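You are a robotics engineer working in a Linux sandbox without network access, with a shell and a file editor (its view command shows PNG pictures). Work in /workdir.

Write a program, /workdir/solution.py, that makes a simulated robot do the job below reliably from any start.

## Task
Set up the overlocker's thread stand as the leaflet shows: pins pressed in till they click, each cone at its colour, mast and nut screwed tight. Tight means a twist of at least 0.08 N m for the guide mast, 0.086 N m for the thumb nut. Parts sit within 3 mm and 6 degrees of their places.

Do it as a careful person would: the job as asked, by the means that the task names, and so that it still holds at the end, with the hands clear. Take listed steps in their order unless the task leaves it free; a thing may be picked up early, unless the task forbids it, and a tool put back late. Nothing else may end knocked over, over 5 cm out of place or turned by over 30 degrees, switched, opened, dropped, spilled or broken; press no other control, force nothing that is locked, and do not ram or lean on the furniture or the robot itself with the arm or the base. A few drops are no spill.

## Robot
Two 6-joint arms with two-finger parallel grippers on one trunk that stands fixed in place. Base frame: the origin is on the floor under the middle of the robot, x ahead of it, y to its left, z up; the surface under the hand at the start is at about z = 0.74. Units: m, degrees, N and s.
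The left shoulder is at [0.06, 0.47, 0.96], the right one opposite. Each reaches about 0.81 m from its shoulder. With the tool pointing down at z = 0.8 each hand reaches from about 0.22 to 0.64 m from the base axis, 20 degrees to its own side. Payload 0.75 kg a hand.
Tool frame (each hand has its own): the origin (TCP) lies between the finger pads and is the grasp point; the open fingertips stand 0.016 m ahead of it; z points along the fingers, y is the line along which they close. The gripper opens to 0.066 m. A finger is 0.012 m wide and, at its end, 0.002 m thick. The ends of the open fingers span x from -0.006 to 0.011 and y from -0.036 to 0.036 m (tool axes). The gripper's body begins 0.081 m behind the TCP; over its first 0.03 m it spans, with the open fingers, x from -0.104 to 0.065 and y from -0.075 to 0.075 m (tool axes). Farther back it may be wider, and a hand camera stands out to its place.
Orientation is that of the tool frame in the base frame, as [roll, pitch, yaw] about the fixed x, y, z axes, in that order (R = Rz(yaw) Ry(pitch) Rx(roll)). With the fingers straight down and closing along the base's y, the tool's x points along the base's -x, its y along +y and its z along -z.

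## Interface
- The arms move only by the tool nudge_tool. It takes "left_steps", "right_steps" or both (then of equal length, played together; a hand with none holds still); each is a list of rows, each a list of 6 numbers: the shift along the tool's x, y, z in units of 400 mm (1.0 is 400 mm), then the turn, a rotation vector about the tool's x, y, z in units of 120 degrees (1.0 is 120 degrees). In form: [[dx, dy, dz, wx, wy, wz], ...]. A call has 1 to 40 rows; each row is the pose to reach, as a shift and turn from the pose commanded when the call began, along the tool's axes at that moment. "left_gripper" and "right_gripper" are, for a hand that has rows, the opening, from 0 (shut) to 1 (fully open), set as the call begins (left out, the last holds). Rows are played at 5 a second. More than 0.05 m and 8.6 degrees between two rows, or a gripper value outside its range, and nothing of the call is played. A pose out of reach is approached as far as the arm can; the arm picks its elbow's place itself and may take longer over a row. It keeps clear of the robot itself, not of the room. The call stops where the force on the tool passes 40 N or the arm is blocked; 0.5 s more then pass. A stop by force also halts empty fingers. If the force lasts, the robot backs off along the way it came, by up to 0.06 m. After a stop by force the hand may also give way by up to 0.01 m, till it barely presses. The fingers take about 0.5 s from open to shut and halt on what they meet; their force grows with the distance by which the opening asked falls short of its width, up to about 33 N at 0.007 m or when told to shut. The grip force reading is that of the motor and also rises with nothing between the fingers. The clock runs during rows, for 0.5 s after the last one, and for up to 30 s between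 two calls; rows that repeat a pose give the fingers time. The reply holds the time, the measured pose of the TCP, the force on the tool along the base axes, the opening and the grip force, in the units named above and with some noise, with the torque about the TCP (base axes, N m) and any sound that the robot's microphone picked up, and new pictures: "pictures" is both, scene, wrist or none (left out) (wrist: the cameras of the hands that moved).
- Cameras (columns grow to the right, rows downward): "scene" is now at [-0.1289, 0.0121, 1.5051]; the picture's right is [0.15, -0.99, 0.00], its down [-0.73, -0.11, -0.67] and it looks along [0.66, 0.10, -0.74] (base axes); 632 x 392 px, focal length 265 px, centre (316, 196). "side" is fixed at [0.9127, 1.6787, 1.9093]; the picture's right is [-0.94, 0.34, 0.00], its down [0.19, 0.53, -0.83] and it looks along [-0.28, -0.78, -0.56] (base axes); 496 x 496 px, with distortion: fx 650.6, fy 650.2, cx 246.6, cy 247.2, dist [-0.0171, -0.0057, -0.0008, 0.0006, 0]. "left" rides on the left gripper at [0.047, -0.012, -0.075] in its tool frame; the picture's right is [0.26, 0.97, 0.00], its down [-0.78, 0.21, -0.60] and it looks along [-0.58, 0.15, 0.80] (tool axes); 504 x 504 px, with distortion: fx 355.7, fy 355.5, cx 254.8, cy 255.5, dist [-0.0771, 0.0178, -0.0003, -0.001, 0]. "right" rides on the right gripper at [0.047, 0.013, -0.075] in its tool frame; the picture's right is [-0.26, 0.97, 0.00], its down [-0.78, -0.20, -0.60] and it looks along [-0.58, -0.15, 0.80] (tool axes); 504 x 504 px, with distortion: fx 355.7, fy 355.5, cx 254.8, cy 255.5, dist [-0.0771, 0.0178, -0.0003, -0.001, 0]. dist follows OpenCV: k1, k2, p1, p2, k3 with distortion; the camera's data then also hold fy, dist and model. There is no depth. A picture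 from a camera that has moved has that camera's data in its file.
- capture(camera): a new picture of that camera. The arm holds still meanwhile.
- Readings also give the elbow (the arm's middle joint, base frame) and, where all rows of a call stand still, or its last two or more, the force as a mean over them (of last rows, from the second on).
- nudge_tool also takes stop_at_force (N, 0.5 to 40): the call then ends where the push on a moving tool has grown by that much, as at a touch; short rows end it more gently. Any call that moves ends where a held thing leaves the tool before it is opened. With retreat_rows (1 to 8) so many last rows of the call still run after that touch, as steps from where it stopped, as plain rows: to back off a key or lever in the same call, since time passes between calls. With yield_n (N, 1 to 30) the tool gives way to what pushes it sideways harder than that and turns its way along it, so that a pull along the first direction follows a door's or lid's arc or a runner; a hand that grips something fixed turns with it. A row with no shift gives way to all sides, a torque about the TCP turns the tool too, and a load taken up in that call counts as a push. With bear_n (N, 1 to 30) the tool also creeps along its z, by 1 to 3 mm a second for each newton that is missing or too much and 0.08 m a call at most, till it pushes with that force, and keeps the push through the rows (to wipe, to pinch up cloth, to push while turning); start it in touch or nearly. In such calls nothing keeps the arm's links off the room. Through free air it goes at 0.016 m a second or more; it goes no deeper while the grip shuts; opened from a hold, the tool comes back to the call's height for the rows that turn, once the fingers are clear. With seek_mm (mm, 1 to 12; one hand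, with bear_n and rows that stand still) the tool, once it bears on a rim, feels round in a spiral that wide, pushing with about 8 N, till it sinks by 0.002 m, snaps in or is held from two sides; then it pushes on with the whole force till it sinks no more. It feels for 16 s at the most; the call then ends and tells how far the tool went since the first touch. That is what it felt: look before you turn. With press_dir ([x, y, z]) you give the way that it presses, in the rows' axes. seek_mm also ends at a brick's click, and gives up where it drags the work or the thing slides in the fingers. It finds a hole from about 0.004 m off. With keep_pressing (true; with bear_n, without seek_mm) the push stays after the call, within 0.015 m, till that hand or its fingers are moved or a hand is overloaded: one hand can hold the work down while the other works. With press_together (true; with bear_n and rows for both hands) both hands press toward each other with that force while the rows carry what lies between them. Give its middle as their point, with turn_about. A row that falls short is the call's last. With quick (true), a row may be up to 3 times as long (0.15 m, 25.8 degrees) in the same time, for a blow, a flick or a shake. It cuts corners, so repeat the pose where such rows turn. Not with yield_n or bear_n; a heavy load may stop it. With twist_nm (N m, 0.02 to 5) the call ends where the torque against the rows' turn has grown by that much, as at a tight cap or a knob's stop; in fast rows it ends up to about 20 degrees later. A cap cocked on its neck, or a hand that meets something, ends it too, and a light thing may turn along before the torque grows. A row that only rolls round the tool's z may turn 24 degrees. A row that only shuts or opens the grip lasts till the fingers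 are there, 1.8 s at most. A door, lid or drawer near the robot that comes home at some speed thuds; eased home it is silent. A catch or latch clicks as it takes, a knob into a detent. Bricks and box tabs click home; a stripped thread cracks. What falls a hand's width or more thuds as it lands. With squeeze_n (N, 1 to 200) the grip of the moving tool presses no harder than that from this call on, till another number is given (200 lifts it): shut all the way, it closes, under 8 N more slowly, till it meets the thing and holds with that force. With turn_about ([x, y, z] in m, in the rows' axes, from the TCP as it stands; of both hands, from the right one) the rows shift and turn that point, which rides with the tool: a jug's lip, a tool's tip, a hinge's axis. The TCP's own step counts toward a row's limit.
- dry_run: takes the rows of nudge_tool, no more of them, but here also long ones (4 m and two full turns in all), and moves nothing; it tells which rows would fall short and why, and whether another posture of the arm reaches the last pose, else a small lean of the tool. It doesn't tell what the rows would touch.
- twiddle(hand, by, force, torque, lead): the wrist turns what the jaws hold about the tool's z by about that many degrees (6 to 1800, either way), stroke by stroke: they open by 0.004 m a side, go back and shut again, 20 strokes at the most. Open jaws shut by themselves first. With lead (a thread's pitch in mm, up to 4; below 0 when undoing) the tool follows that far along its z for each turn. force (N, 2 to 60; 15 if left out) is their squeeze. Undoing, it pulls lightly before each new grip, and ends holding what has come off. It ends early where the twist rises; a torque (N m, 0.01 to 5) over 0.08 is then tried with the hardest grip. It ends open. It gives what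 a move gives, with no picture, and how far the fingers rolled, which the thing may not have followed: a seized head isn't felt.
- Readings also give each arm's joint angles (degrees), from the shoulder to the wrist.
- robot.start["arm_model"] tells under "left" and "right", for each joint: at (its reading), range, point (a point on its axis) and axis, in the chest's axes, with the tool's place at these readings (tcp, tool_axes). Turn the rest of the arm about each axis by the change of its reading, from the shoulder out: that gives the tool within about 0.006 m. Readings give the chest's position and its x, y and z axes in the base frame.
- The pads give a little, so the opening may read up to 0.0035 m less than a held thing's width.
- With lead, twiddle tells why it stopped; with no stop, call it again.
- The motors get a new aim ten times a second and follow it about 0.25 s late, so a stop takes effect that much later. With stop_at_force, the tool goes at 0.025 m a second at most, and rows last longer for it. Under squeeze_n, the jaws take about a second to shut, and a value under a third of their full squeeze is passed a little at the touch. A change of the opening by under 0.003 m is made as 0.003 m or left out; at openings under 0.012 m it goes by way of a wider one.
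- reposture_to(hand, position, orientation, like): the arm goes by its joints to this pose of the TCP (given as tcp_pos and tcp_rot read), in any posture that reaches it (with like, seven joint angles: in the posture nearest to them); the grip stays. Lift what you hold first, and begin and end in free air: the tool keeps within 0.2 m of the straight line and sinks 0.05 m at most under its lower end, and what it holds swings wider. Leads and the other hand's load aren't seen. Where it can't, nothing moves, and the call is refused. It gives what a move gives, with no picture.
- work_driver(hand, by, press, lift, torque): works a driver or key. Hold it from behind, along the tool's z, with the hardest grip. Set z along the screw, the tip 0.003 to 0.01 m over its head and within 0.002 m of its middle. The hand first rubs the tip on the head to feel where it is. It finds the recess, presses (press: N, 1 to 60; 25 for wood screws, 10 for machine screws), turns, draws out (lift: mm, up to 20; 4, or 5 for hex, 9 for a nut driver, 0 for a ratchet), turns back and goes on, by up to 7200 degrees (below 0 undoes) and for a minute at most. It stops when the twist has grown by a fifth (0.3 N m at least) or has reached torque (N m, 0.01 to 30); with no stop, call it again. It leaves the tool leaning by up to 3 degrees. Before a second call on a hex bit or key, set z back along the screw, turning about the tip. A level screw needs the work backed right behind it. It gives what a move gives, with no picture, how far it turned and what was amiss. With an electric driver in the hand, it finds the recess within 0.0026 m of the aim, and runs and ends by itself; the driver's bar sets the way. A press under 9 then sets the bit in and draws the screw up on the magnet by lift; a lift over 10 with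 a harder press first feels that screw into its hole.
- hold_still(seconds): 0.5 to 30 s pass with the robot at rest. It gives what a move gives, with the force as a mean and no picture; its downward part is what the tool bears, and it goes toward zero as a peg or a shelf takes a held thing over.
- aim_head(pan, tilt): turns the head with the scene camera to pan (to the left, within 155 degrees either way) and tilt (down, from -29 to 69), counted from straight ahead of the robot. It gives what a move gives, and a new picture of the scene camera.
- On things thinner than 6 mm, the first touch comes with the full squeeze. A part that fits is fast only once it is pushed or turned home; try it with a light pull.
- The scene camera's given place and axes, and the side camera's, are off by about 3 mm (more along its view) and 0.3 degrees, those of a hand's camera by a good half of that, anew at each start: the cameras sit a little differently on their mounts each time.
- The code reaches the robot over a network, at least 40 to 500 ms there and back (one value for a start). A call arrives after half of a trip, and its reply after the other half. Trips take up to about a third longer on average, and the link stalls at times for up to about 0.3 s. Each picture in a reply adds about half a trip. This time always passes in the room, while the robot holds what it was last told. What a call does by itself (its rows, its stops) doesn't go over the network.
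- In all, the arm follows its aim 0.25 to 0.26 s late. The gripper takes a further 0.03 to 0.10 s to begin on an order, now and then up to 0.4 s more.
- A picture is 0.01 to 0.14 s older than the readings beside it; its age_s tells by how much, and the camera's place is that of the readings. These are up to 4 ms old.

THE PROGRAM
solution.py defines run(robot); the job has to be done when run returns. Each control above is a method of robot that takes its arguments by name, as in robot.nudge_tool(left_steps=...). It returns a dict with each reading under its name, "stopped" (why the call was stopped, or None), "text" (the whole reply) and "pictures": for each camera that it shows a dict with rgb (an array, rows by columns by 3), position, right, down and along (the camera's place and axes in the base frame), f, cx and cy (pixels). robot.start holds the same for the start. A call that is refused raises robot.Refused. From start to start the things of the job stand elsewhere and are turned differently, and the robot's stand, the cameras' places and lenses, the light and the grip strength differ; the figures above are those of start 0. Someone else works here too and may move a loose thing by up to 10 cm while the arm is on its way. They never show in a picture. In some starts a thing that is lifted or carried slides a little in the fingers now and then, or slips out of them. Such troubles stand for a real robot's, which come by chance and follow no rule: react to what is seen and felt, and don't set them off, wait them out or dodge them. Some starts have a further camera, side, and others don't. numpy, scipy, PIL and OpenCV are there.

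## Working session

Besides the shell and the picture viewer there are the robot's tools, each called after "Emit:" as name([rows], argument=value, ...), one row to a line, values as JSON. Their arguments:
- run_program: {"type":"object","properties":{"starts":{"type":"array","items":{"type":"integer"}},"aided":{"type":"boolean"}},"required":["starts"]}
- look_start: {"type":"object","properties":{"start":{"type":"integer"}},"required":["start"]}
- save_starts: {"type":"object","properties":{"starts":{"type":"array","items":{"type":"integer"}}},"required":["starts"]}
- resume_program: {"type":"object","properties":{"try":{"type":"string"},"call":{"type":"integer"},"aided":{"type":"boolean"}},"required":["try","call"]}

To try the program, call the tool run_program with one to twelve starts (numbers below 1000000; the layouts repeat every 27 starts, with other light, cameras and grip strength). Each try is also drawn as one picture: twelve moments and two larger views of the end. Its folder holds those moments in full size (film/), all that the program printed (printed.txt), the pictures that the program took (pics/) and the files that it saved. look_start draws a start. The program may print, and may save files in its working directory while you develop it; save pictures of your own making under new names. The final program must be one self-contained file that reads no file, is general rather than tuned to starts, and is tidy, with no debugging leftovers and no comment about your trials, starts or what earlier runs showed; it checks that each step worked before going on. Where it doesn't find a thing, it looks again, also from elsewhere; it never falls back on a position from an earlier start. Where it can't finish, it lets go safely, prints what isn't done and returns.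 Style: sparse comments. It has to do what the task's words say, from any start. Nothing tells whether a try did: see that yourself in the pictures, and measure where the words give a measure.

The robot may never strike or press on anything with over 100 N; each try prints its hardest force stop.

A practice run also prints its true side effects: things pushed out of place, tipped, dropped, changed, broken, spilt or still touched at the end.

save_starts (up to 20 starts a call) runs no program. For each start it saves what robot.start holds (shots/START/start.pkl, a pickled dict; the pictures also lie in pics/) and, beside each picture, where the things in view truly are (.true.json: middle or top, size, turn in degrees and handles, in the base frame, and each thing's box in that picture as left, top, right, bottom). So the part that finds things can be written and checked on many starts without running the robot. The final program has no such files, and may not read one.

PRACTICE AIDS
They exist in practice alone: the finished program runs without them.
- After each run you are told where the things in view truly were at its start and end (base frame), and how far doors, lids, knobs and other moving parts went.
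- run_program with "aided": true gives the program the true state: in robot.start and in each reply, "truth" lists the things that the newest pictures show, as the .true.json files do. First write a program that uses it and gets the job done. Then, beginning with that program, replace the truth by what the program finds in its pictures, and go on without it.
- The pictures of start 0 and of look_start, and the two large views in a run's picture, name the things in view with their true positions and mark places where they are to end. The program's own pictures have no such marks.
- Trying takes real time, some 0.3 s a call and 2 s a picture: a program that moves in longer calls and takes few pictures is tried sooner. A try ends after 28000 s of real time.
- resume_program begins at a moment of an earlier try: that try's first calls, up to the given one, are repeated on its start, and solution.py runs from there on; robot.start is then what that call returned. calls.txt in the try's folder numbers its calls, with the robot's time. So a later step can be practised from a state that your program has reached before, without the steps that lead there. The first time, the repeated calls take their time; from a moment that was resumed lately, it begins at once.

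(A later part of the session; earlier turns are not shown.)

```bash
cd /workdir; mkdir -p src; cat > src/a_geom.py <<'E'
"""Sets up an overlocker's thread stand in the leaflet's order, with two arms and their hand cameras."""
import cv2
import numpy as np
from scipy.spatial.transform import Rotation

TABLE = 0.74
UP = np.array([0.0, 0.0, 1.0])
RAD = np.pi / 180


class Trouble(Exception):
    """A step did not work."""


# ---------------------------------------------------------------- geometry

def rx(a):
    c, s = np.cos(a), np.sin(a)
    return np.array([[1, 0, 0], [0, c, -s], [0, s, c]])


def ry(a):
    c, s = np.cos(a), np.sin(a)
    return np.array([[c, 0, s], [0, 1, 0], [-s, 0, c]])


def rz(a):
    c, s = np.cos(a), np.sin(a)
    return np.array([[c, -s, 0], [s, c, 0], [0, 0, 1]])


def turn(w):
    return cv2.Rodrigues(np.asarray(w, float))[0]


def turn_of(R):
    return Rotation.from_matrix(R).as_rotvec()


def cross(a, b):
    a, b = np.asarray(a), np.asarray(b)
    return a[..., [1, 2, 0]] * b[..., [2, 0, 1]] - a[..., [2, 0, 1]] * b[..., [1, 2, 0]]


def norm(v):
    return np.linalg.norm(v, axis=-1)


def unit(v):
    v = np.asarray(v, float)
    return v / (norm(v)[..., None] + 1e-12)


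def wrap(a):
    return (a + np.pi) % (2 * np.pi) - np.pi


class Pose:
    def __init__(self, p=(0, 0, 0), R=None):
        self.p = np.array(p, float)
        self.R = np.eye(3) if R is None else R

    def __matmul__(self, other):
        return Pose(self.p + self.R @ other.p, self.R @ other.R)

    def __call__(self, points):
        return np.asarray(points, float) @ self.R.T + self.p

    def inv(self):
        return Pose(-self.R.T @ self.p, self.R.T)

    def moved(self, shift, w=None):
        return Pose(self.p + shift, self.R if w is None else turn(w) @ self.R)

    def to(self, other):
        """Shift and turn, in the outer axes, that lead to the other pose."""
        return np.r_[other.p - self.p, turn_of(other.R @ self.R.T)]

    def toward(self, other, share):
        d = self.to(other) * share
        return self.moved(d[:3], d[3:])

    @property
    def axis(self):
        return self.R[:, 2]

    @property
    def yaw(self):
        return np.arctan2(self.R[1, 0], self.R[0, 0])

    @property
    def lean(self):
        return np.arccos(np.clip(self.R[2, 2], -1, 1))


def flat(x, y, yaw=0.0, z=TABLE):
    return Pose((x, y, z), rz(yaw))


def tool_axes(heading, tilt, roll=0.0):
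    """Fingers down, raised by tilt toward the heading; at roll 0 the camera is on the lower side."""
    return rz(heading) @ ry(-tilt) @ np.diag([-1.0, 1.0, -1.0]) @ rz(roll)


E
cat > src/b_arm.py <<'E'
# ---------------------------------------------------------------- arms

UPPER_ARM = np.array([0.05955, 0.0, 0.3])
FOREARM = 0.3
WRIST = 0.2
FLANGE = np.array([[0.0, 0, 1], [0, 1, 0], [-1, 0, 0]])
JOINT_LOW = np.array([-120, -70, 24, -150, -95, -170]) * RAD
JOINT_HIGH = np.array([120, 68, 160, 150, 118, 170]) * RAD
OPEN = 0.066
# Calibration of an arm: joint offsets, then shift and turn of the camera, then of the arm's foot.
CAL_SPREAD = np.r_[np.array([0.5, 0.5, 0.6, 1.8, 1.8, 1.8]) * RAD,
                   [0.002] * 3, [0.2 * RAD] * 3, [0.002] * 3, [0.3 * RAD] * 3]


class Arm:
    """Kinematics of one arm. Joint angles are always as read; poses are true ones unless called read."""

    def __init__(self, name, start):
        self.name = name
        self.side = 1 if name == "left" else -1
        self.shoulder = np.array(start["arm_model"][name]["point"][1]) + start["chest position"]
        self.shoulder = self.shoulder.round(3)
        self.cal = np.zeros(18)
        self.read(start)
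        self.aim = self.chain(self.q)[0]
        self.mount = self.aim.inv() @ camera_pose(start["pictures"][name])
        self.lag = np.array([[-0.15, -0.55, -0.4, -0.25, -0.15, -0.15], [0.2, 1.3, 0.45, 0.2, 0.25, 0.25]]) * RAD
        self.held = None

    def chain(self, q):
        """Nominal tool pose, and the joints' places and axes."""
        s = self.side
        R1 = rz(-s * q[0])
        R2 = R1 @ ry(q[1])
        R3 = R2 @ ry(q[2] - np.pi / 2)
        R4 = R3 @ rx(-s * q[3])
        R5 = R4 @ ry(q[4])
        R6 = R5 @ rx(-s * q[5])
        elbow = self.shoulder + R2 @ UPPER_ARM
        wrist = elbow + R3[:, 0] * FOREARM
        places = np.array([self.shoulder, self.shoulder, elbow, wrist, wrist, wrist])
        axes = np.array([-s * UP, R1[:, 1], R1[:, 1], -s * R3[:, 0], R4[:, 1], -s * R5[:, 0]])
        return Pose(wrist + R6[:, 0] * WRIST, R6 @ FLANGE), places, axes

    def jacobian(self, q, point):
        _, places, axes = self.chain(q)
        return np.hstack([cross(axes, point - places), axes]).T

    def foot(self):
        return Pose(self.shoulder + self.cal[12:15], turn(self.cal[15:])) @ Pose(-self.shoulder)

    def pose(self, q=None):
        return self.foot() @ self.chain((self.q if q is None else q) + self.cal[:6])[0]

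    def lens(self):
        return self.mount.moved(self.cal[6:9], self.cal[9:12])

    def camera(self, q=None):
        return self.pose(q) @ self.lens()

    def camera_jacobian(self, q):
        tool = self.pose(q)
        p = tool(self.lens().p)
        J = np.zeros((6, 18))
        J[:, :6] = self.jacobian(q + self.cal[:6], p)
        J[:3, 6:9] = J[3:, 9:12] = tool.R
        J[:3, 12:15] = J[3:, 15:] = np.eye(3)
        J[:3, 15:] = cross(np.eye(3), p - self.shoulder).T
        return J

    def solve(self, pose, near=None):
        """Joint angles that put the tool at the pose, or None."""
        pose = self.foot().inv() @ pose
        d = pose.p - pose.axis * WRIST - self.shoulder
        heading, out, far, upper = np.arctan2(d[1], d[0]), np.hypot(d[0], d[1]), norm(d), norm(UPPER_ARM)
        c = (upper ** 2 + far ** 2 - FOREARM ** 2) / (2 * upper * far)
        if c >= 1:
            return None
        q1 = np.pi / 2 - np.arctan2(d[2], out) - np.arccos(c) - np.arctan2(UPPER_ARM[0], UPPER_ARM[2])
        elbow = ry(q1) @ UPPER_ARM
        dip = np.arctan2(elbow[2] - d[2], out - elbow[0])
        M = (rz(heading) @ ry(dip)).T @ pose.R @ FLANGE.T
        q3, q4, q5 = np.arctan2(M[1, 0], -M[2, 0]), np.arccos(np.clip(M[0, 0], -1, 1)), np.arctan2(M[0, 1], M[0, 2])
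        s = self.side
        q = np.array([-s * heading, q1, dip + np.pi / 2 - q1, -s * q3, q4, -s * q5]) - self.cal[:6]
        if near is not None:
            q[[3, 5]] = near[[3, 5]] + wrap(q[[3, 5]] - near[[3, 5]])
        return q if (q > JOINT_LOW).all() and (q < JOINT_HIGH).all() else None

    def read(self, reply):
        """Takes in a reply; the rounded joint angles are sharpened with the tool's pose."""
        n = self.name
        q = np.delete(reply[n + "_joint angles"], 2) * RAD
        told = Pose(reply[n + "_tcp_pos"], Rotation.from_euler("xyz", reply[n + "_tcp_rot"], degrees=True).as_matrix())
        weight = np.r_[[5.0] * 3, [1.0] * 3]
        J = self.jacobian(q, told.p) * weight[:, None]
        self.q = q + np.linalg.solve(J.T @ J + np.eye(6), J.T @ (self.chain(q)[0].to(told) * weight))
        self.opening = reply[n + "_opening"]
        self.force = np.array(reply[n + "_contact_force"])

    def heading(self, point):
        return np.arctan2(point[1] - self.shoulder[1], point[0] - self.shoulder[0])

    def line(self, goal, step=0.02, q=None):
        """Joint angles along a straight line to the goal, or None."""
        q = self.q if q is None else q
        start = self.pose(q)
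        d = start.to(goal)
        n = int(max(norm(d[:3]) / step, norm(d[3:]) / (5 * RAD))) + 1
        path = []
        for k in range(1, n + 1):
            nxt = self.solve(start.toward(goal, k / n), q)
            if nxt is None or np.abs(nxt - q).max() > 25 * RAD:
                return None
            path.append(q := nxt)
        return path

    def sweep(self, goal, q=None, step=0.035):
        """Joint angles along a straight line in joint space, easing in and out."""
        q = self.q if q is None else q
        places = np.array([self.chain(q + (goal - q) * k / 4)[0].p for k in range(5)])
        n = int(max(norm(np.diff(places, axis=0)).sum() / step, np.abs(goal - q).max() / (6.5 * RAD))) + 1
        if n > 2:
            share = np.cumsum(np.r_[0.5, np.ones(n - 1), 0.5]) / n
        else:
            share = np.arange(1, n + 1) / n
        return [q + (goal - q) * s for s in share]

    def lead(self, path, share=1.0):
        """Commands for a path: each joint is led by as much as its friction makes it trail."""
        middle = self.lag.mean(0)
        steps = np.diff(np.vstack([self.q, path]), axis=0)
        whole = np.abs(steps).sum(0) > 0.025 * RAD
        way = np.sign(steps) * whole
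        for k in range(1, len(way)):
            way[k] = np.where(np.abs(steps[k]) < 1e-6, way[k - 1], way[k])
        return list(path - (middle - way * share * (self.lag[1] - middle))), way[-1]

    def learn(self, before, command, way, wanted):
        """Updates the friction's lag from where the joints came to rest."""
        seen = self.q - command
        for j in np.flatnonzero(way):
            k = int(way[j] < 0)
            change = np.clip(seen[j] - self.lag[k, j], -1.5 * RAD, 1.5 * RAD)
            moved = (self.q[j] - before[j]) * way[j]
            if moved < 0.03 * RAD and abs(wanted[j]) < 1 * RAD:
                change = min(abs(change) + 0.06 * RAD, 0.4 * RAD) * -way[j]
            self.lag[k, j] += change
            if abs(wanted[j]) > 3 * RAD:
                self.lag[1 - k, j] += 0.3 * change
            width = np.clip(self.lag[1, j] - self.lag[0, j], 0.1 * RAD, (4 if j == 1 else 1.8) * RAD)
            self.lag[1 - k, j] = self.lag[k, j] + (width if k == 0 else -width)

    def rows(self, commands):
        """Rows for nudge_tool, with steps put in where two commands lie too far apart."""
        poses, last = [], self.aim
        for q in commands:
            pose = self.chain(q)[0]
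            d = last.to(pose)
            n = int(max(norm(d[:3]) / 0.049, norm(d[3:]) / (8.4 * RAD))) + 1
            poses += [last.toward(pose, k / n) for k in range(1, n + 1)]
            last = pose
        return poses

    def steps(self, poses):
        rows = [self.aim.inv() @ pose for pose in poses]
        return [np.r_[r.p / 0.4, turn_of(r.R) / (120 * RAD)].tolist() for r in rows]


def camera_pose(picture):
    u, _, v = np.linalg.svd(np.array([picture["right"], picture["down"], picture["along"]]).T)
    return Pose(picture["position"], u @ v)


E
cat > src/c_view.py <<'E'
# ---------------------------------------------------------------- pictures

class View:
    """A picture, with the pose of its camera worked out from the arm's current calibration."""

    def __init__(self, picture, arm=None):
        self.rgb = picture["rgb"]
        self.K = np.array([[picture["f"], 0, picture["cx"]], [0, picture.get("fy", picture["f"]), picture["cy"]], [0, 0, 1]])
        self.dist = np.array(picture.get("dist", np.zeros(5)), float)
        self.arm = arm
        self.pose = camera_pose(picture)
        self.maps = {}
        if arm:
            self.q, self.opening = arm.q.copy(), arm.opening
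            self.update()

    def update(self):
        self.pose = self.arm.camera(self.q)

    def project(self, points):
        c = (np.asarray(points, float) - self.pose.p) @ self.pose.R
        xy = np.clip(c[..., :2] / np.maximum(c[..., 2:], 1e-3), -1.5, 1.5)
        x, y = xy[..., 0], xy[..., 1]
        r2 = x * x + y * y
        k1, k2, p1, p2, k3 = self.dist
        g = 1 + r2 * (k1 + r2 * (k2 + r2 * k3))
        u = x * g + 2 * p1 * x * y + p2 * (r2 + 2 * x * x)
        v = y * g + p1 * (r2 + 2 * y * y) + 2 * p2 * x * y
        return np.stack([self.K[0, 0] * u + self.K[0, 2], self.K[1, 1] * v + self.K[1, 2]], -1)

    def rays(self, pixels):
        pixels = np.asarray(pixels, float)
        xy = cv2.undistortPoints(pixels.reshape(-1, 1, 2), self.K, self.dist).reshape(pixels.shape)
        return unit(np.concatenate([xy, np.ones_like(xy[..., :1])], -1) @ self.pose.R.T)

    def on_level(self, pixels, z):
        d = self.rays(pixels)
        return self.pose.p + d * ((z - self.pose.p[2]) / np.minimum(d[..., 2], -1e-3))[..., None]

    def map(self, kind):
        if kind not in self.maps:
            self.maps[kind] = np.ascontiguousarray(MAPS[kind](self), np.float32)
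        return self.maps[kind]

    def sample(self, kind, pixels):
        grid = pixels.reshape(-1, 2).astype(np.float32)
        n = len(grid)
        grid = np.resize(grid, (n // 1024 + 1, 1024, 2))
        image = self.map(kind)
        out = cv2.remap(image, grid, None, cv2.INTER_LINEAR, borderValue=0)
        return out.reshape(grid.shape[0] * 1024, -1)[:n].reshape(pixels.shape[:-1] + image.shape[2:])


def free_map(view):
    """1 where the picture is not covered by the hand's own fingers."""
    free = np.ones(view.rgb.shape[:2], np.uint8)
    free[[0, 1, -2, -1]] = free[:, [0, 1, -2, -1]] = 0
    return free


MAPS = {
    "free": free_map,
    "log": lambda v: np.log(cv2.GaussianBlur(v.rgb.astype(np.float32), (0, 0), 0.7) + 12),
    "white": lambda v: v.map("log").min(2),
}


def segment(a, b, n):
    """Points and tangents of an edge. Seen from the camera, the thing lies to the tangent's left."""
    a, b = np.array(a, float), np.array(b, float)
    return np.hstack([a + ((np.arange(n) + 0.5) / n)[:, None] * (b - a), np.tile(unit(b - a), (n, 1))])


def circle(centre, radius, n, way=1):
    a = (np.arange(n) + 0.5) * 2 * np.pi / n
    out = np.c_[np.cos(a), np.sin(a), np.zeros(n)]
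    return np.hstack([centre + radius * out, way * cross(UP, out)])


def find_edges(view, kind, pose, edges, reach):
    """Looks across each edge of a model for the step in the map: pixels, inward normals, strengths."""
    points = pose(edges[:, :3])
    u = view.project(points)
    t = unit(view.project(points + edges[:, 3:] @ pose.R.T * 1e-4) - u)
    n = np.c_[t[:, 1], -t[:, 0]]
    s = np.arange(-reach - 1, reach + 1.1, 0.5)
    line = u[:, None] + s[:, None] * n[:, None]
    level = sum(view.sample(kind, line + k * t[:, None]) for k in (-1, 0, 1)) / 3
    free = view.sample("free", line) > 0.99
    step, s = level[:, 4:] - level[:, :-4], s[2:-2]
    step = (norm(step) if step.ndim == 3 else step) * (free[:, 4:] & free[:, :-4])
    peak = (step[:, 1:-1] >= step[:, :-2]) & (step[:, 1:-1] > step[:, 2:]) & (step[:, :-2] * step[:, 2:] != 0)
    k = np.argmax(peak * step[:, 1:-1] * np.exp(-0.8 * (s[1:-1] / reach) ** 2), 1) + 1
    i = np.arange(len(k))
    a, b, c = step[i, k - 1], step[i, k], step[i, k + 1]
    offset = s[k] + 0.5 * np.clip(0.5 * (a - c) / np.minimum(a - 2 * b + c, -1e-6), -1, 1)
    return u + n * offset[:, None], n, np.maximum(b, 0) * peak[i, k - 1], free[:, len(s) // 2 + 2]


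class Fit:
    """Fits a thing's pose to the edges in some views. Spread is the prior's, in shift and turn."""

    def __init__(self, model, views, pose, spread, reaches=(8, 4, 2.5), faint=0.06):
        prior, spread = pose, np.maximum(spread, 1e-6)
        for reach in reaches:
            found = []
            for view in views:
                for kind, edges in model(pose.inv()(view.pose.p)):
                    pixels, normals, strength, shown = find_edges(view, kind, pose, edges, reach)
                    found.append((view, edges[shown, :3], pixels[shown], normals[shown], strength[shown]))
            trust = np.concatenate([np.clip(f[4] / faint - 1, 0, 1) for f in found])
            for scale in (reach / 2, reach / 3, reach / 4, reach / 5):
                miss, J = self.misses(found, pose)
                scale = max(scale, 0.6)
                w = trust / (1 + (miss / scale) ** 2) ** 2
                self.info = J.T @ (J * w[:, None])
                pull = (2 * scale / spread) ** 2
                d = np.linalg.solve(self.info + np.diag(pull), pull * pose.to(prior) - J.T @ (w * miss))
                pose = pose.moved(d[:3], d[3:])
        miss = self.misses(found, pose)[0]
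        good = (np.abs(miss) < 1) & (trust > 0.3)
        self.pose, self.count, self.share = pose, int(good.sum()), good.sum() / max(len(good), 1)
        self.rms = np.sqrt((miss[good] ** 2).sum() / max(self.count, 1))
        self.doubt = np.sqrt(np.diag(np.linalg.inv(self.info + np.diag(1 / spread ** 2))))

    @staticmethod
    def misses(found, pose):
        misses, rows = [], []
        for view, local, pixels, normals, _ in found:
            points = pose(local)
            u = view.project(points[None] + np.vstack([np.zeros(3), np.eye(3) * 1e-5])[:, None])
            along = (u * normals).sum(-1)
            slope = (along[1:] - along[0]).T / 1e-5
            misses.append(along[0] - (pixels * normals).sum(-1))
            rows.append(np.hstack([slope, cross(points - pose.p, slope)]))
        return np.concatenate(misses), np.vstack(rows)


E
cat > src/d_parts.py <<'E'
# ---------------------------------------------------------------- the parts, each with its origin under its middle

COLOURS = ("yellow", "green", "red", "blue")
BASE_TOP = 0.02
HOLES = np.array([[x, -0.016, BASE_TOP] for x in (-0.108, -0.036, 0.036, 0.108)])
STUD = np.array([0.0, 0.042, BASE_TOP])


def base_edges(inner):
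    z = BASE_TOP
    edges = [segment((0.15, -0.06, z), (0.15, 0.06, z), 24), segment((0.15, 0.06, z), (-0.15, 0.06, z), 56),
             segment((-0.15, 0.06, z), (-0.15, -0.06, z), 24)]
    for a, b in np.r_[-0.15, np.c_[HOLES[:, 0] - 0.016, HOLES[:, 0] + 0.016].ravel(), 0.15].reshape(-1, 2):
        edges.append(segment((a + 0.002, -0.06, z), (b - 0.002, -0.06, z), 7))
    for hole in HOLES if inner else ():
        a, b = hole[0] - 0.016, hole[0] + 0.016
        edges += [circle(hole, 0.0043, 14, -1), segment((a, -0.059, z), (a, -0.049, z), 4),
                  segment((a + 0.001, -0.048, z), (b - 0.001, -0.048, z), 8), segment((b, -0.049, z), (b, -0.059, z), 4)]
    return np.vstack(edges)


BASE_RIM, BASE_EDGES = base_edges(False), base_edges(True)


def base_rim(eye):
    return [("white", BASE_RIM)]


def base_model(eye):
    return [("white", BASE_EDGES)]


def fit_base_freely(view, guess):
    """The base's pose in all six directions, as an uncalibrated camera sees it."""
    spread = np.r_[[0.03] * 3, [0.06] * 3]
    rough = Fit(base_rim, [view], guess, spread, (30, 20, 12, 8))
    return Fit(base_model, [view], rough.pose, spread, (8, 5, 3, 2.5))


def calibrate(arms, sightings, base):
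    """Fits both arms' errors and the base's place to sightings (view, base in the camera, information)."""
    prior = 1 / np.r_[CAL_SPREAD, CAL_SPREAD, 0.05, 0.05, 0.3] ** 2
    floor = np.diag(np.r_[[0.0002] * 3, [0.04 * RAD] * 3] ** 2)
    for round_ in range(8):
        state = np.r_[arms[0].cal, arms[1].cal, 0, 0, 0]
        H, g, misses = np.diag(prior), -prior * state, []
        for view, relative, info in sightings:
            view.update()
            seen = view.pose @ relative
            Jc = view.arm.camera_jacobian(view.q)
            Jc[:3] += cross(Jc[3:].T, seen.p - view.pose.p).T
            J = np.zeros((6, 39))
            k = 18 * arms.index(view.arm)
            J[:, k:k + 18] = Jc
            J[[0, 1, 5], [36, 37, 38]] = -1
            miss = seen.to(base)
            W = np.linalg.inv(0.3 ** 2 * np.linalg.inv(info + np.eye(6)) + floor)
            misses.append(miss @ W @ miss / 6)
            W /= 1 + (misses[-1] / 4 if round_ > 2 else 0)
            H += J.T @ W @ J
            g += J.T @ W @ miss
        d = np.linalg.solve(H, g)
        arms[0].cal, arms[1].cal = arms[0].cal + d[:18], arms[1].cal + d[18:36]
        base = base.moved(np.r_[d[36:38], 0], UP * d[38])
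    return base, np.array(misses)


E
cat > src/f_hands.py <<'E'
# ---------------------------------------------------------------- moving

class Hands:
    """Plays motions and keeps the arms' state up to date."""

    def __init__(self, robot):
        self.robot = robot
        self.left, self.right = self.arms = [Arm(name, robot.start) for name in ("left", "right")]
        self.reply = robot.start

    def other(self, arm):
        return self.left if arm is self.right else self.right

    def take(self, reply):
        self.reply = reply
        for arm in self.arms:
            arm.read(reply)
        return reply

    def play(self, commands, **options):
        """Sends joint commands, a list for each arm. Returns why it stopped early, or None."""
        poses = {arm: arm.rows(c) for arm, c in commands.items()}
        n = max(map(len, poses.values()))
        poses = {arm: p + p[-1:] * (n - len(p)) for arm, p in poses.items()}
        for k in range(0, n, 40):
            steps = {arm.name + "_steps": arm.steps(p[k:k + 40]) for arm, p in poses.items()}
            reply = self.take(self.robot.nudge_tool(**steps, **options))
            for arm, p in poses.items():
                arm.aim = p[k:k + 40][-1]
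                if reply["stopped"] or np.abs(arm.aim.to(arm.chain(arm.q)[0]))[:3].max() > 0.045:
                    self.lose_aim(arm)
            if reply["stopped"]:
                return reply["stopped"]
        return None

    @staticmethod
    def lose_aim(arm):
        arm.aim = arm.chain(arm.q - arm.lag.mean(0))[0]

    def follow(self, paths, learn=True, **options):
        """Runs joint paths with friction allowed for, and then lets the joints rest."""
        commands, notes = {}, []
        for arm, path in paths.items():
            led, way = arm.lead(path)
            commands[arm] = led + [led[-1]] * 3 + [path[-1] - arm.lag.mean(0)]
            notes.append((arm, arm.q, led[-1], way, path[-1] - arm.q))
        stopped = self.play(commands, **options)
        if learn and not stopped:
            for arm, *note in notes:
                arm.learn(*note)
        return stopped

    def settle(self, arm, goal, within=0.0005, tries=6, point=(0, 0, 0)):
        """Brings a point of the tool to where it is at the goal pose. Returns what is left."""
        for k in range(tries + 1):
            now = arm.pose()
            miss = norm(now(point) - goal(point))
            if k == tries or miss < within and norm(now.to(goal)[3:]) < 0.7 * RAD:
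                return miss
            q = arm.solve(goal, arm.q)
            if q is None:
                raise Trouble("a place is out of reach")
            self.follow({arm: [q]})

    def grip(self, arm, width, wait=4, **options):
        poses = [arm.aim] * wait
        self.take(self.robot.nudge_tool(**{arm.name + "_steps": arm.steps(poses),
                                           arm.name + "_gripper": float(np.clip(width / OPEN, 0, 1))}, **options))

    def look(self, arm):
        reply = self.robot.capture(camera=arm.name)
        if arm.name + "_opening" in reply:
            self.take(reply)
        return View(reply["pictures"][arm.name], arm)


E
cat > src/dev.py <<'E'
import pickle, os, time, traceback
np.set_printoptions(suppress=True, linewidth=200, precision=2)
class Rec:
    def __init__(s, robot):
        s._r = robot; s.start = robot.start; s.Refused = robot.Refused; s.log = []; s.n = 0
        s.log.append(dict(call='start', kw={}, reply=robot.start))
    def __getattr__(s, name):
        f = getattr(s._r, name)
        def g(**kw):
            r = f(**kw); s.n += 1
            s.log.append(dict(call=name, kw=kw, reply=r))
            return r
        return g
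    def save(s):
        pickle.dump(s.log, open('log.pkl', 'wb'))
_out = open('out.txt', 'w')
def say(*a): print(*a, file=_out, flush=True)
def truth_of(reply, name): return [t for t in reply['truth'] if t['name'] == name]
E
cat > tools/e4.py <<'E'
def run(robot):
    robot = Rec(robot)
    try: main(robot)
    except Exception: say(traceback.format_exc()); print('EXC')
    robot.save()
def main(robot):
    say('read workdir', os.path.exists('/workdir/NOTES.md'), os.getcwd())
    H = Hands(robot)
    B = truth_of(robot.start, 'stand base')[0]
    base = flat(*B['centre'][:2], B['yaw'] * RAD)
    rng = np.random.default_rng(0)
    data = []
    for k in range(14):
        goals = {}
        for arm in H.arms:
            while True:
                p = np.array([rng.uniform(0.25, 0.62), arm.side * rng.uniform(0.14, 0.5), rng.uniform(0.93, 1.05)])
                if arm.side > 0 and p[0] > 0.45: p[2] = 1.06
                g = Pose(p, tool_axes(arm.heading(p) + rng.uniform(-.4, .4), rng.uniform(0, 50) * RAD))
                q = arm.solve(g)
                if q is not None and q[4] > 0.4: break
            goals[arm] = q
        lag0 = {a: a.lag.copy() for a in H.arms}; q0 = {a: a.q for a in H.arms}
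        H.follow({a: a.sweep(q) for a, q in goals.items()})
        for a, q in goals.items():
            data.append((a.name, 'big', q0[a], q, a.q, lag0[a], a.lag.copy()))
        for a, q in goals.items():
            g = a.pose(q)
            es = [norm(a.pose().p - g.p)]
            for it in range(4):
                l0, qq = a.lag.copy(), a.q
                H.follow({a: [q]}); es.append(norm(a.pose().p - g.p))
                data.append((a.name, 'small', qq, q, a.q, l0, a.lag.copy()))
            g = g.moved([0, 0, -0.02]); e2 = []
            for it in range(2):
                path = a.line(g, 0.004)
                if path is None: break
                l0, qq = a.lag.copy(), a.q
                H.follow({a: path}); e2.append((a.pose().p - g.p) * 1e3)
                data.append((a.name, 'line', qq, path[-1], a.q, l0, a.lag.copy()))
                g = g.moved([0, 0, -0.01])
            say(a.name, np.array(es) * 1e3, *e2, (a.lag / RAD).ravel())
    pickle.dump(data, open('data.pkl', 'wb'))
    r = robot.capture(camera='left'); say(list(r), r['text'])
E
cat > build.sh <<'E'
#!/bin/bash
cd /workdir
if [ -z "$1" ]; then cat src/[a-z]_*.py > solution.py; else cat src/[a-z]_*.py src/dev.py "$@" > solution.py; fi
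python3 -m py_compile solution.py && rm -rf __pycache__
E
chmod +x build.sh; ./build.sh tools/e4.py
```

```text
(no output)
```

Emit:
run_program(starts=[0], aided=true)

```text
start 0: the program ran to its end; ended at 363 s after 183 calls; force stops 0; side effects: none; picture: runs/007_start0/film.png
truly, at the start (base frame, m): stand base middle [0.416, 0.091, 0.756], turned -89.0 degrees; cone holder middle [0.255, 0.361, 0.757], turned 75.0 degrees; overlock cone middle [0.638, -0.231, 0.792], turned 67.0 degrees; cone holder middle [0.59, 0.125, 0.757], turned -62.0 degrees; overlock cone middle [0.37, -0.193, 0.792], turned -140.0 degrees; cone holder middle [0.271, 0.171, 0.757], turned -123.0 degrees; overlock cone middle [0.393, -0.352, 0.792], turned 162.0 degrees; cone holder middle [0.264, -0.054, 0.757], turned 76.0 degrees; overlock cone middle [0.516, -0.202, 0.792], turned 60.0 degrees; thread guide middle [0.368, 0.443, 0.753], turned -85.0 degrees; spool pin middle [0.52, 0.47, 0.791], turned -62.0 degrees; spool pin middle [0.539, 0.435, 0.791], turned -62.0 degrees; spool pin middle [0.557, 0.399, 0.791], turned -62.0 degrees; spool pin middle [0.576, 0.364, 0.791], turned -62.0 degrees; guide mast middle [0.598, 0.322, 0.858], turned -62.0 degrees; thumb nut middle [0.274, -0.198, 0.75], turned 167.0 degrees
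truly, at the end (base frame, m): stand base middle [0.416, 0.091, 0.756], turned -89.0 degrees; cone holder middle [0.255, 0.361, 0.757], turned 75.0 degrees; overlock cone middle [0.638, -0.231, 0.792], turned 67.0 degrees; cone holder middle [0.59, 0.125, 0.757], turned -62.0 degrees; overlock cone middle [0.37, -0.193, 0.792], turned -140.0 degrees; cone holder middle [0.271, 0.171, 0.757], turned -123.0 degrees; overlock cone middle [0.393, -0.352, 0.792], turned 162.0 degrees; cone holder middle [0.264, -0.054, 0.757], turned 76.0 degrees; overlock cone middle [0.516, -0.202, 0.792], turned 60.0 degrees; thread guide middle [0.368, 0.443, 0.753], turned -85.0 degrees; spool pin middle [0.52, 0.47, 0.791], turned -62.0 degrees; spool pin middle [0.539, 0.435, 0.791], turned -62.0 degrees; spool pin middle [0.557, 0.399, 0.791], turned -62.0 degrees; spool pin middle [0.576, 0.364, 0.791], turned -62.0 degrees; guide mast middle [0.598, 0.322, 0.858], turned -62.0 degrees; thumb nut middle [0.274, -0.198, 0.75], turned 167.0 degrees
```

```bash
cd /workdir; cut -c1-220 runs/007_start0/out.txt
```

```text
read workdir True /workdir/runs/007_start0
left [2.21 0.77 1.71 0.88 0.87] [-0.01  0.26  0.4 ] [-0.4  -0.02 -0.37] [-0.18 -0.68 -0.32 -0.38 -0.15 -0.52  0.07  1.15  0.78  0.63  0.26  0.39]
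right [2.14 1.73 0.6  1.55 1.82] [-0.    2.55  2.94] [-0.34  0.05 -0.81] [-0.27 -0.69 -0.03  1.95 -0.01 -1.87 -0.13  1.42  0.68  2.27  0.17 -1.05]
left [1.56 2.18 5.72 2.75 1.39] [ 0.39 -0.41 -2.4 ] [ 0.41 -0.36 -1.44] [-0.18 -0.15 -0.78  0.03  0.01 -0.2   0.2   1.97  0.46  0.13  0.56  0.03]
right [6.18 1.17 1.07 0.79 1.  ] [-0.41 -0.05  0.71] [ 0.29  0.42 -0.42] [-1.03 -0.92 -0.01  1.4  -0.46 -1.53 -0.23  0.4   0.62  1.5  -0.15 -0.92]
left [5.88 1.69 1.42 0.47 0.67] [ 0.68  0.57 -2.53] [-1.31  0.51 -1.06] [ 0.1  -0.76 -0.17 -1.07 -0.33  0.06  0.52  0.88  0.73 -0.76  0.32  1.4 ]
right [3.22 1.87 0.32 0.98 0.71] [ 1.24  2.19 -0.79] [-0.18 -0.92  1.11] [-1.05 -0.56 -0.2   2.24 -0.09 -1.81 -0.95  0.5   0.47  2.34  0.61 -1.62]
left [0.83 0.72 0.99 0.87 0.77] [-0.71  0.01 -0.15] [-0.5   0.17  0.05] [-0.18 -0.63 -0.42  0.02 -0.3  -0.63  0.13  1.29  0.63  0.22  0.72  0.66]
right [3.28 1.08 1.47 1.22 1.19] [-0.22  1.37  0.03] [0.78 0.84 0.05] [-0.36 -0.9  -0.12  0.68 -0.58 -1.55 -0.16  0.26  0.6   0.82  0.2   0.16]
left [1.67 1.39 1.36 2.11 1.39] [-1.58  0.98 -5.21] [ 1.49 -0.66  0.14] [-0.3  -0.39 -0.4  -0.25 -0.28 -0.39  0.1   1.71  0.73  0.13  0.17  0.6 ]
right [1.29 1.12 1.03 0.84 1.19] [-0.66  0.27 -2.93] [ 0.2  -0.26  1.  ] [-0.26 -0.98 -0.07  0.95 -0.33 -0.68  0.13  0.23  0.4   1.12  0.08 -0.4 ]
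left [3.54 1.19 1.01 0.75 1.81] [ 0.32 -0.02 -2.55] [-0.44  0.03  1.68] [-0.34 -0.48 -0.06 -0.27 -0.2  -0.3   0.09  1.92  0.31  0.23 -0.1   0.35]
right [2.21 2.14 1.18 1.15 1.29] [ 1.94 -0.41  1.  ] [-0.31  0.37 -0.81] [-0.25 -1.16 -0.02  0.31 -0.35 -0.46 -0.03  0.33  0.76  0.68 -0.15 -0.06]
left [5.9  1.42 0.54 0.23 2.35] [ 0.75 -0.13  0.84] [-0.68  0.29  0.81] [-0.13 -0.77 -0.23 -0.4  -0.16  0.04  0.35  1.26  0.26  0.05  0.17  0.51]
right [2.05 5.37 4.27 1.44 2.49] [ 0.9   1.37 -2.74] [-0.53 -0.55  0.21] [-0.41 -0.78  0.16  0.38 -0.21 -0.39 -0.05  1.39  0.26  0.74 -0.09  0.12]
left [4.48 0.85 1.76 1.22 0.64] [ 0.07 -0.53 -0.68] [ 0.32 -0.02 -0.21] [-0.31 -0.59 -0.22  0.15 -0.16 -0.62 -0.11  1.06  0.85  1.09  0.07  0.04]
right [3.98 1.48 1.33 1.31 1.06] [1.13 0.98 1.16] [-1.28 -0.36 -1.44] [-0.64 -1.06  0.19  1.04 -0.07 -1.44 -0.41  0.84  0.77  1.49  0.2  -0.76]
left [1.01 0.85 2.58 2.95 1.55] [-1.06 -0.3  -3.01] [ 0.55 -1.15  1.32] [-0.12 -0.55 -0.09  0.14 -0.03 -0.16  0.06  1.66  0.41  0.42  0.15 -0.06]
right [2.76 1.93 0.56 0.68 0.63] [ 0.02  0.88 -0.34] [1.83 0.21 0.05] [-0.48 -0.64 -0.16  1.24 -0.42 -0.98 -0.3   1.01  0.66  1.66 -0.26 -0.58]
left [1.64 2.08 2.19 1.28 0.86] [ 0.86 -0.37 -0.09] [ 0.15 -0.96  1.23] [-0.29 -0.53 -0.34  0.91 -0.33 -0.43  0.06  1.37  0.51  1.01  0.16 -0.33]
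right [2.16 3.3  3.27 2.78 2.56] [-1.22  0.65 -0.8 ] [-0.6   0.31  0.91] [-0.32 -0.87  0.08  0.91 -0.15 -0.39 -0.02  1.71  0.61  1.01  0.26 -0.29]
left [2.64 1.55 3.26 2.45 0.77] [-1.   -0.01  4.67] [-0.63 -0.47 -3.83] [-0.03 -0.42 -0.18 -0.19 -0.04 -0.05  0.18  1.43  0.62  0.59  0.28  0.31]
right [6.99 2.44 1.09 0.97 1.3 ] [1.52 1.11 4.25] [-1.53  0.47 -1.45] [-0.42 -1.22  0.21  0.56 -0.98 -0.37  0.02  0.8   0.64  0.8  -0.16 -0.23]
left [1.79 1.5  0.74 0.54 1.39] [0.43 0.05 0.57] [ 0.1  -1.54  0.9 ] [-0.27 -0.55 -0.67 -0.51 -0.04 -0.23  0.17  1.43  0.57  0.2   0.48  0.26]
right [3.89 2.01 1.85 0.87 2.01] [1.01 0.79 0.89] [ 0.11 -1.5   0.38] [-0.72 -0.6  -0.09  1.05 -0.75 -1.52 -0.28  1.31  0.58  1.67  0.15 -1.02]
left [2.77 1.88 1.62 0.96 1.04] [ 0.63 -1.67 -1.75] [-0.66 -0.05 -2.3 ] [-0.1  -0.61 -0.07 -0.14 -0.22 -0.21  0.01  0.99  0.62  0.34  0.01 -0.06]
right [3.16 0.42 0.33 2.06 1.71] [-0.06  0.07  0.64] [-0.3   0.69 -0.32] [-0.68 -0.96  0.05  1.18 -0.54 -1.21 -0.27  0.68  0.69  1.57 -0.07 -1.02]
left [0.84 1.04 1.1  1.92 1.23] [-0.09 -0.51  1.1 ] [ 0.02 -0.5  -1.12] [-0.25 -0.59 -0.35 -0.01 -0.   -0.37 -0.11  1.36  0.74  0.54  0.27 -0.27]
right [2.82 0.37 1.22 1.53 1.03] [-0.38  1.22  0.92] [ 0.83  0.88 -0.13] [-0.9  -0.68 -0.14  1.34 -0.01 -1.18 -0.41  0.74  0.72  1.45  0.24 -0.77]
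['stopped', 'text', 'taken', 'truth', 'pictures'] taken
```

```bash
cd /workdir
python3 - <<'E'
import pickle,numpy as np
np.set_printoptions(suppress=True,linewidth=220,precision=2)
D=pickle.load(open('runs/007_start0/data.pkl','rb'))
d=np.degrees
n=0
for name,kind,q0,q,q1,l0,l1 in D:
    if name!='left': continue
    n+=1
    if n>29: break
    way=np.sign(q-q0)*(abs(q-q0)>np.radians(.025)); mid=l0.mean(0); lead=np.where(way>0,l0[0],np.where(way<0,l0[1],mid))
    print(kind[:4],'want',d(q-q0).clip(-9,9),'got',d(q1-q0).clip(-9,9),'seenlag',d(q1-q+lead))
E
```

```text
big want [-9.   -1.2  -2.12  9.   -9.   -9.  ] got [-9.   -1.27 -1.61  9.   -9.   -9.  ] seenlag [ 0.07  1.23  0.96  0.23 -0.06 -0.3 ]
smal want [ 0.13  0.07 -0.51 -0.48  0.31  0.55] got [ 0.14 -0.03 -0.44 -0.4   0.38  0.52] seenlag [-0.18 -0.65  1.04  0.43 -0.17 -0.42]
smal want [-0.01  0.1  -0.07 -0.08 -0.07  0.03] got [-0.02  0.2  -0.5  -0.1   0.3  -0.  ] seenlag [-0.07 -0.61  0.61  0.42  0.31 -0.46]
smal want [ 0.01 -0.1   0.43  0.01 -0.37  0.03] got [ 0.   -0.04  0.53  0.13 -0.49  0.03] seenlag [-0.07  1.29 -0.3   0.44  0.22 -0.52]
smal want [ 0.01 -0.06 -0.1  -0.11  0.12  0.  ] got [-0.01 -0.2   0.01  0.04  0.11 -0.06] seenlag [-0.08  1.15  0.72  0.57 -0.18 -0.47]
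line want [ 0.02  0.84  2.92  1.47 -3.31 -2.27] got [ 0.02  0.81  2.85  1.31 -3.21 -2.18] seenlag [-0.06 -0.64 -0.37  0.08  0.32 -0.2 ]
line want [ 0.    0.46  1.49  1.08 -1.73 -1.36] got [ 0.14  0.42  1.53  0.62 -1.79 -0.77] seenlag [ 0.08 -0.68 -0.32 -0.38  0.26  0.39]
big want [ 7.49  9.   -9.   -9.    9.    9.  ] got [ 7.57  9.   -9.   -9.    9.    9.  ] seenlag [-0.1  -0.29  0.19  0.15  0.17 -0.15]
smal want [-0.08 -0.4   0.59  0.49 -0.32 -0.37] got [-0.06 -0.01  0.24  0.5  -0.34 -0.6 ] seenlag [ 0.11  1.65 -0.84 -0.51  0.34  0.26]
smal want [-0.02 -0.39  0.34 -0.02  0.02  0.23] got [ 0.01 -0.06  0.72 -0.12 -0.16  0.39] seenlag [ 0.04  1.99 -0.47 -0.28  0.08  0.  ]
smal want [-0.03 -0.32 -0.37  0.1   0.18 -0.16] got [-0.01 -0.64 -0.17  0.4  -0.1  -0.22] seenlag [ 0.14  1.67  0.39 -0.21 -0.11  0.2 ]
smal want [-0.02  0.32 -0.21 -0.3   0.28  0.06] got [-0.02  0.12 -0.1  -0.4   0.41 -0.08] seenlag [ 0.05 -0.48  0.5   0.04 -0.03 -0.14]
line want [-0.    0.1   3.86  0.83 -3.82 -1.26] got [-0.04  0.44  3.7   0.98 -3.68 -1.44] seenlag [ 0.02 -0.15 -0.63 -0.06  0.48  0.03]
line want [ 0.03 -0.26  1.96  0.25 -1.91 -0.54] got [ 0.02 -0.03  1.81  0.34 -1.83 -0.55] seenlag [-0.12  1.91 -0.78  0.03  0.56  0.03]
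big want [ 9. -9.  9. -9. -9.  9.] got [ 9. -9.  9. -9. -9.  9.] seenlag [-0.08  0.88 -0.61 -0.48  0.57  0.01]
smal want [-0.1   1.08 -0.17  0.61 -0.01 -0.2 ] got [ 0.02  0.85 -0.17  0.32 -0.13  0.47] seenlag [ 0.35 -0.71  0.51 -0.88  0.16  0.78]
smal want [-0.12  0.23 -0.01  0.3   0.13 -0.68] got [ 0.02  0.03  0.03  0.12 -0.04 -0.17] seenlag [ 0.55 -0.91 -0.01 -1.05 -0.16  1.01]
smal want [-0.14  0.2  -0.04  0.17  0.17 -0.5 ] got [-0.14  0.22  0.    0.15  0.18 -0.2 ] seenlag [ 0.62 -0.95  0.55 -1.07 -0.2   1.31]
smal want [-0.01 -0.02 -0.04  0.02 -0.02 -0.3 ] got [ 0.17  0.01  0.02 -0.21 -0.14 -0.21] seenlag [ 0.45 -0.    0.67 -1.01  0.06  1.4 ]
line want [-0.18  1.23  2.87 -0.36 -4.02  0.7 ] got [-0.27  1.43  3.17 -0.57 -4.44  0.92] seenlag [ 0.52 -0.74 -0.3  -0.69  0.15  0.23]
line want [ 0.09  0.54  1.07 -0.15 -1.69  0.24] got [ 0.27  0.53  1.21 -0.22 -1.52  0.07] seenlag [ 0.1  -0.76 -0.17 -0.76  0.32  0.06]
big want [-9.    9.   -9.    1.84  9.   -0.28] got [-9.    9.   -9.    2.91  9.   -1.03] seenlag [ 0.13 -0.62  0.61  0.   -0.2   0.66]
smal want [ 0.39 -0.13  0.12 -1.07 -0.13  0.75] got [ 0.28 -0.04  0.08 -0.81 -0.08  0.47] seenlag [-0.13  1.02 -0.24  0.36  0.4  -0.22]
smal want [ 0.11 -0.1   0.04 -0.26 -0.05  0.28] got [ 0.04 -0.02  0.02 -0.29 -0.21  0.04] seenlag [-0.2   1.1  -0.26  0.34  0.23 -0.46]
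smal want [ 0.07 -0.08  0.02  0.03  0.17  0.23] got [ 0.08 -0.03  0.04  0.18  0.03  0.14] seenlag [-0.18  1.21  0.16  0.16 -0.34 -0.55]
smal want [-0.01 -0.05 -0.02 -0.15  0.14  0.1 ] got [-0.01 -0.04 -0.   -0.37  0.22  0.22] seenlag [-0.02  1.29  0.16  0.12 -0.33 -0.43]
line want [-0.    0.25  3.46 -0.01 -3.8   0.35] got [ 0.    0.19  3.54  0.08 -3.71  0.17] seenlag [-0.02 -0.69 -0.24  0.17  0.32 -0.6 ]
line want [-0.    0.29  1.55 -0.23 -1.92  0.42] got [-0.02  0.35  1.37 -0.13 -1.52  0.39] seenlag [-0.04 -0.63 -0.42  0.22  0.72 -0.63]
big want [ 1.39 -2.12 -4.5   9.    9.   -9.  ] got [ 1.35 -1.87 -4.61  9.    9.   -9.  ] seenlag [-0.23  1.53  0.53 -0.07 -0.35  0.54]
```

```bash
cd /workdir; cat > tools/e5.py <<'E'
def run(robot):
    robot = Rec(robot)
    try: main(robot)
    except Exception: say(traceback.format_exc()); print('EXC')
    robot.save()
def main(robot):
    H = Hands(robot)
    Q = {}
    for a in H.arms:
        p = np.array([0.38, a.side * 0.15, 0.95])
        g = Pose(p, tool_axes(a.heading(p) + 0.3 * a.side, 30 * RAD))
        Q[a] = a.solve(g)
        H.take(robot.reposture_to(hand=a.name, position=list(p), orientation=list(Rotation.from_matrix(g.R).as_euler('xyz', degrees=True))))
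        a.aim = g
    sc = np.array([1, 2, 1, 1, 1, 1])
    def go(d, n=1):
        H.play({a: [Q[a] + d * sc * RAD] * n for a in H.arms})
        say('%5.2f' % d, *[(a.q - Q[a]) / RAD - d * sc for a in H.arms])
    go(0); go(0)
    for d in np.arange(1.0, 1.5, 0.04): go(d)
    for k in range(3): go(1.48)
    for d in np.arange(1.4, -0.5, -0.1): go(d)
    for d in (2, -1, 2, -1, 2, -1): go(d, 4)
    for k in range(3): go(-1, 4)
E
./build.sh tools/e5.py
```

```text
(no output)
```

Emit:
run_program(starts=[0], aided=true)

```text
start 0: the program ran to its end; ended at 49 s after 48 calls; force stops 0; side effects: none; picture: runs/008_start0/film.png
truly, at the start (base frame, m): stand base middle [0.416, 0.091, 0.756], turned -89.0 degrees; cone holder middle [0.255, 0.361, 0.757], turned 75.0 degrees; overlock cone middle [0.638, -0.231, 0.792], turned 67.0 degrees; cone holder middle [0.59, 0.125, 0.757], turned -62.0 degrees; overlock cone middle [0.37, -0.193, 0.792], turned -140.0 degrees; cone holder middle [0.271, 0.171, 0.757], turned -123.0 degrees; overlock cone middle [0.393, -0.352, 0.792], turned 162.0 degrees; cone holder middle [0.264, -0.054, 0.757], turned 76.0 degrees; overlock cone middle [0.516, -0.202, 0.792], turned 60.0 degrees; thread guide middle [0.368, 0.443, 0.753], turned -85.0 degrees; spool pin middle [0.52, 0.47, 0.791], turned -62.0 degrees; spool pin middle [0.539, 0.435, 0.791], turned -62.0 degrees; spool pin middle [0.557, 0.399, 0.791], turned -62.0 degrees; spool pin middle [0.576, 0.364, 0.791], turned -62.0 degrees; guide mast middle [0.598, 0.322, 0.858], turned -62.0 degrees; thumb nut middle [0.274, -0.198, 0.75], turned 167.0 degrees
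truly, at the end (base frame, m): stand base middle [0.416, 0.091, 0.756], turned -89.0 degrees; cone holder middle [0.255, 0.361, 0.757], turned 75.0 degrees; overlock cone middle [0.638, -0.231, 0.792], turned 67.0 degrees; cone holder middle [0.59, 0.125, 0.757], turned -62.0 degrees; overlock cone middle [0.37, -0.193, 0.792], turned -140.0 degrees; cone holder middle [0.271, 0.171, 0.757], turned -123.0 degrees; overlock cone middle [0.393, -0.352, 0.792], turned 162.0 degrees; cone holder middle [0.264, -0.054, 0.757], turned 76.0 degrees; overlock cone middle [0.516, -0.202, 0.792], turned 60.0 degrees; thread guide middle [0.368, 0.443, 0.753], turned -85.0 degrees; spool pin middle [0.52, 0.47, 0.791], turned -62.0 degrees; spool pin middle [0.539, 0.435, 0.791], turned -62.0 degrees; spool pin middle [0.557, 0.399, 0.791], turned -62.0 degrees; spool pin middle [0.576, 0.364, 0.791], turned -62.0 degrees; guide mast middle [0.598, 0.322, 0.858], turned -62.0 degrees; thumb nut middle [0.274, -0.198, 0.75], turned 167.0 degrees
```

```bash
cd /workdir; cut -c1-220 runs/008_start0/out.txt
```

```text
 0.00 [-0.19  0.13 -0.08  0.22  0.36  0.05] [ 0.2   2.19 -0.21  0.26  0.56  0.4 ]
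 0.00 [-0.19  0.19 -0.05  0.22  0.34  0.06] [ 0.2   2.19 -0.2   0.26  0.57  0.4 ]
 1.00 [-0.16 -0.09  0.2   0.16 -0.34 -0.39] [ 0.03  0.15  0.25 -0.2  -0.24  0.26]
 1.04 [-0.17  0.04  0.18  0.32 -0.11 -0.56] [-0.01  0.1   0.25 -0.22 -0.28  0.22]
 1.08 [-0.18  0.12  0.14  0.25 -0.14 -0.51] [ 0.    0.06  0.21 -0.26 -0.23  0.21]
 1.12 [-0.2   0.06  0.24  0.11 -0.17 -0.44] [ 0.04  0.01  0.21 -0.3  -0.29  0.35]
 1.16 [-0.19  0.02  0.25  0.08 -0.12 -0.46] [ 0.01 -0.07  0.26 -0.33 -0.34  0.32]
 1.20 [-0.16  0.01  0.23 -0.04 -0.13 -0.28] [-0.06 -0.    0.29  0.21 -0.17 -0.14]
 1.24 [-0.15  0.11  0.2  -0.06 -0.18 -0.24] [-0.1  -0.04  0.28  0.17 -0.17 -0.17]
 1.28 [-0.12  0.07  0.19 -0.14 -0.14 -0.18] [-0.13  0.08  0.2   0.13 -0.14 -0.2 ]
 1.32 [-0.13  0.07  0.16 -0.19 -0.16 -0.05] [-0.14  0.01  0.19  0.11 -0.16 -0.27]
 1.36 [-0.1   0.03  0.16 -0.25 -0.12  0.1 ] [-0.08 -0.08  0.2   0.06 -0.17 -0.07]
 1.40 [-0.11  0.11  0.12 -0.35 -0.11  0.21] [-0.07 -0.09  0.2   0.   -0.22 -0.02]
 1.44 [-0.1   0.05  0.18 -0.4  -0.16  0.25] [-0.05 -0.15  0.19 -0.05 -0.26  0.07]
 1.48 [-0.12  0.07  0.17  0.23  0.02  0.1 ] [-0.11  0.1   0.16  0.45 -0.12 -0.22]
 1.48 [-0.13  0.08  0.18  0.26  0.01  0.04] [-0.09  0.1   0.15  0.46 -0.07 -0.21]
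 1.48 [-0.12  0.08  0.19  0.26  0.01  0.04] [-0.09  0.09  0.19  0.47 -0.06 -0.21]
 1.48 [-0.12  0.08  0.21  0.27  0.07  0.04] [-0.09  0.1   0.19  0.45 -0.05 -0.2 ]
 1.40 [-0.12  0.3   0.26  0.36  0.12 -0.39] [ 0.01  0.28  0.23  0.36  0.26 -0.  ]
 1.30 [-0.01  0.54  0.31  0.36  0.35 -0.2 ] [ 0.05  0.51  0.32  0.43  0.26 -0.4 ]
 1.20 [0.01 0.72 0.42 0.06 0.37 0.12] [ 0.06  0.69  0.41  0.55  0.37 -0.59]
 1.10 [ 0.13  0.92  0.51  0.14  0.16 -0.1 ] [ 0.16  0.89  0.51  0.34  0.35 -0.31]
 1.00 [ 0.18  1.11  0.6   0.25  0.25 -0.12] [ 0.19  1.08  0.59  0.33  0.44 -0.2 ]
 0.90 [0.17 1.31 0.6  0.03 0.16 0.  ] [ 0.2   1.3   0.62  0.14  0.24 -0.02]
 0.80 [0.24 1.5  0.67 0.06 0.26 0.11] [0.2  1.45 0.74 0.14 0.18 0.06]
 0.70 [ 0.3   1.67  0.7  -0.03  0.34  0.22] [0.21 1.64 0.82 0.19 0.24 0.09]
 0.60 [0.17 1.84 0.65 0.13 0.37 0.17] [ 0.22  1.84  0.77 -0.05  0.34  0.23]
 0.50 [ 0.13  2.03  0.62 -0.14  0.44  0.3 ] [0.24 2.01 0.79 0.11 0.26 0.26]
 0.40 [ 0.22  2.2   0.59 -0.18  0.44  0.49] [0.24 2.18 0.74 0.22 0.37 0.39]
 0.30 [ 0.2   2.13  0.65 -0.04  0.15  0.01] [0.18 2.14 0.71 0.15 0.15 0.08]
 0.20 [ 0.17  2.22  0.7   0.17  0.26 -0.1 ] [ 0.06  2.22  0.53  0.26  0.24 -0.2 ]
 0.10 [ 0.26  2.17  0.74 -0.04  0.15  0.1 ] [ 0.07  2.3   0.6   0.37  0.34 -0.12]
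-0.00 [ 0.18  2.25  0.61  0.35  0.27 -0.09] [0.17 2.24 0.62 0.03 0.39 0.09]
-0.10 [0.26 2.27 0.62 0.11 0.38 0.08] [0.23 2.34 0.52 0.08 0.47 0.22]
-0.20 [0.26 2.09 0.68 0.12 0.14 0.18] [ 0.29  2.19  0.45 -0.04  0.36  0.1 ]
-0.30 [ 0.27  2.23  0.74 -0.17  0.25  0.26] [0.27 2.17 0.54 0.07 0.39 0.22]
-0.40 [ 0.26  2.1   0.82 -0.18  0.05  0.37] [ 0.15  2.32  0.5   0.24  0.46 -0.01]
 2.00 [ 0.24  0.04  0.35 -0.06 -0.43  0.2 ] [-0.21  0.29 -0.11 -0.03 -0.35  0.  ]
-1.00 [ 0.47  2.23  0.91 -0.18  0.25  0.67] [ 0.38  2.33  0.92 -0.26  0.15  0.58]
 2.00 [-0.16 -0.01  0.48 -0.08 -0.65 -0.22] [-0.23 -0.06  0.21  0.03 -0.06 -0.23]
-1.00 [-0.01  2.36  0.98  0.11 -0.17 -0.03] [0.13 2.1  0.72 0.26 0.55 0.1 ]
 2.00 [-0.18  0.12  0.23 -0.17 -0.44  0.09] [-0.27 -0.18  0.56 -0.17 -0.47 -0.29]
-1.00 [ 0.01  2.25  0.83  0.21  0.06 -0.14] [ 0.06  2.14  0.5   0.74  0.54 -0.62]
-1.00 [ 0.01  2.23  0.72  0.24  0.06 -0.11] [ 0.04  2.14  0.4   0.74  0.56 -0.59]
-1.00 [-0.    2.2   0.63  0.16  0.08 -0.1 ] [ 0.02  2.12  0.34  0.74  0.5  -0.7 ]
-1.00 [-0.01  2.13  0.6   0.17  0.04 -0.11] [ 0.02  2.04  0.31  0.76  0.47 -0.72]
```

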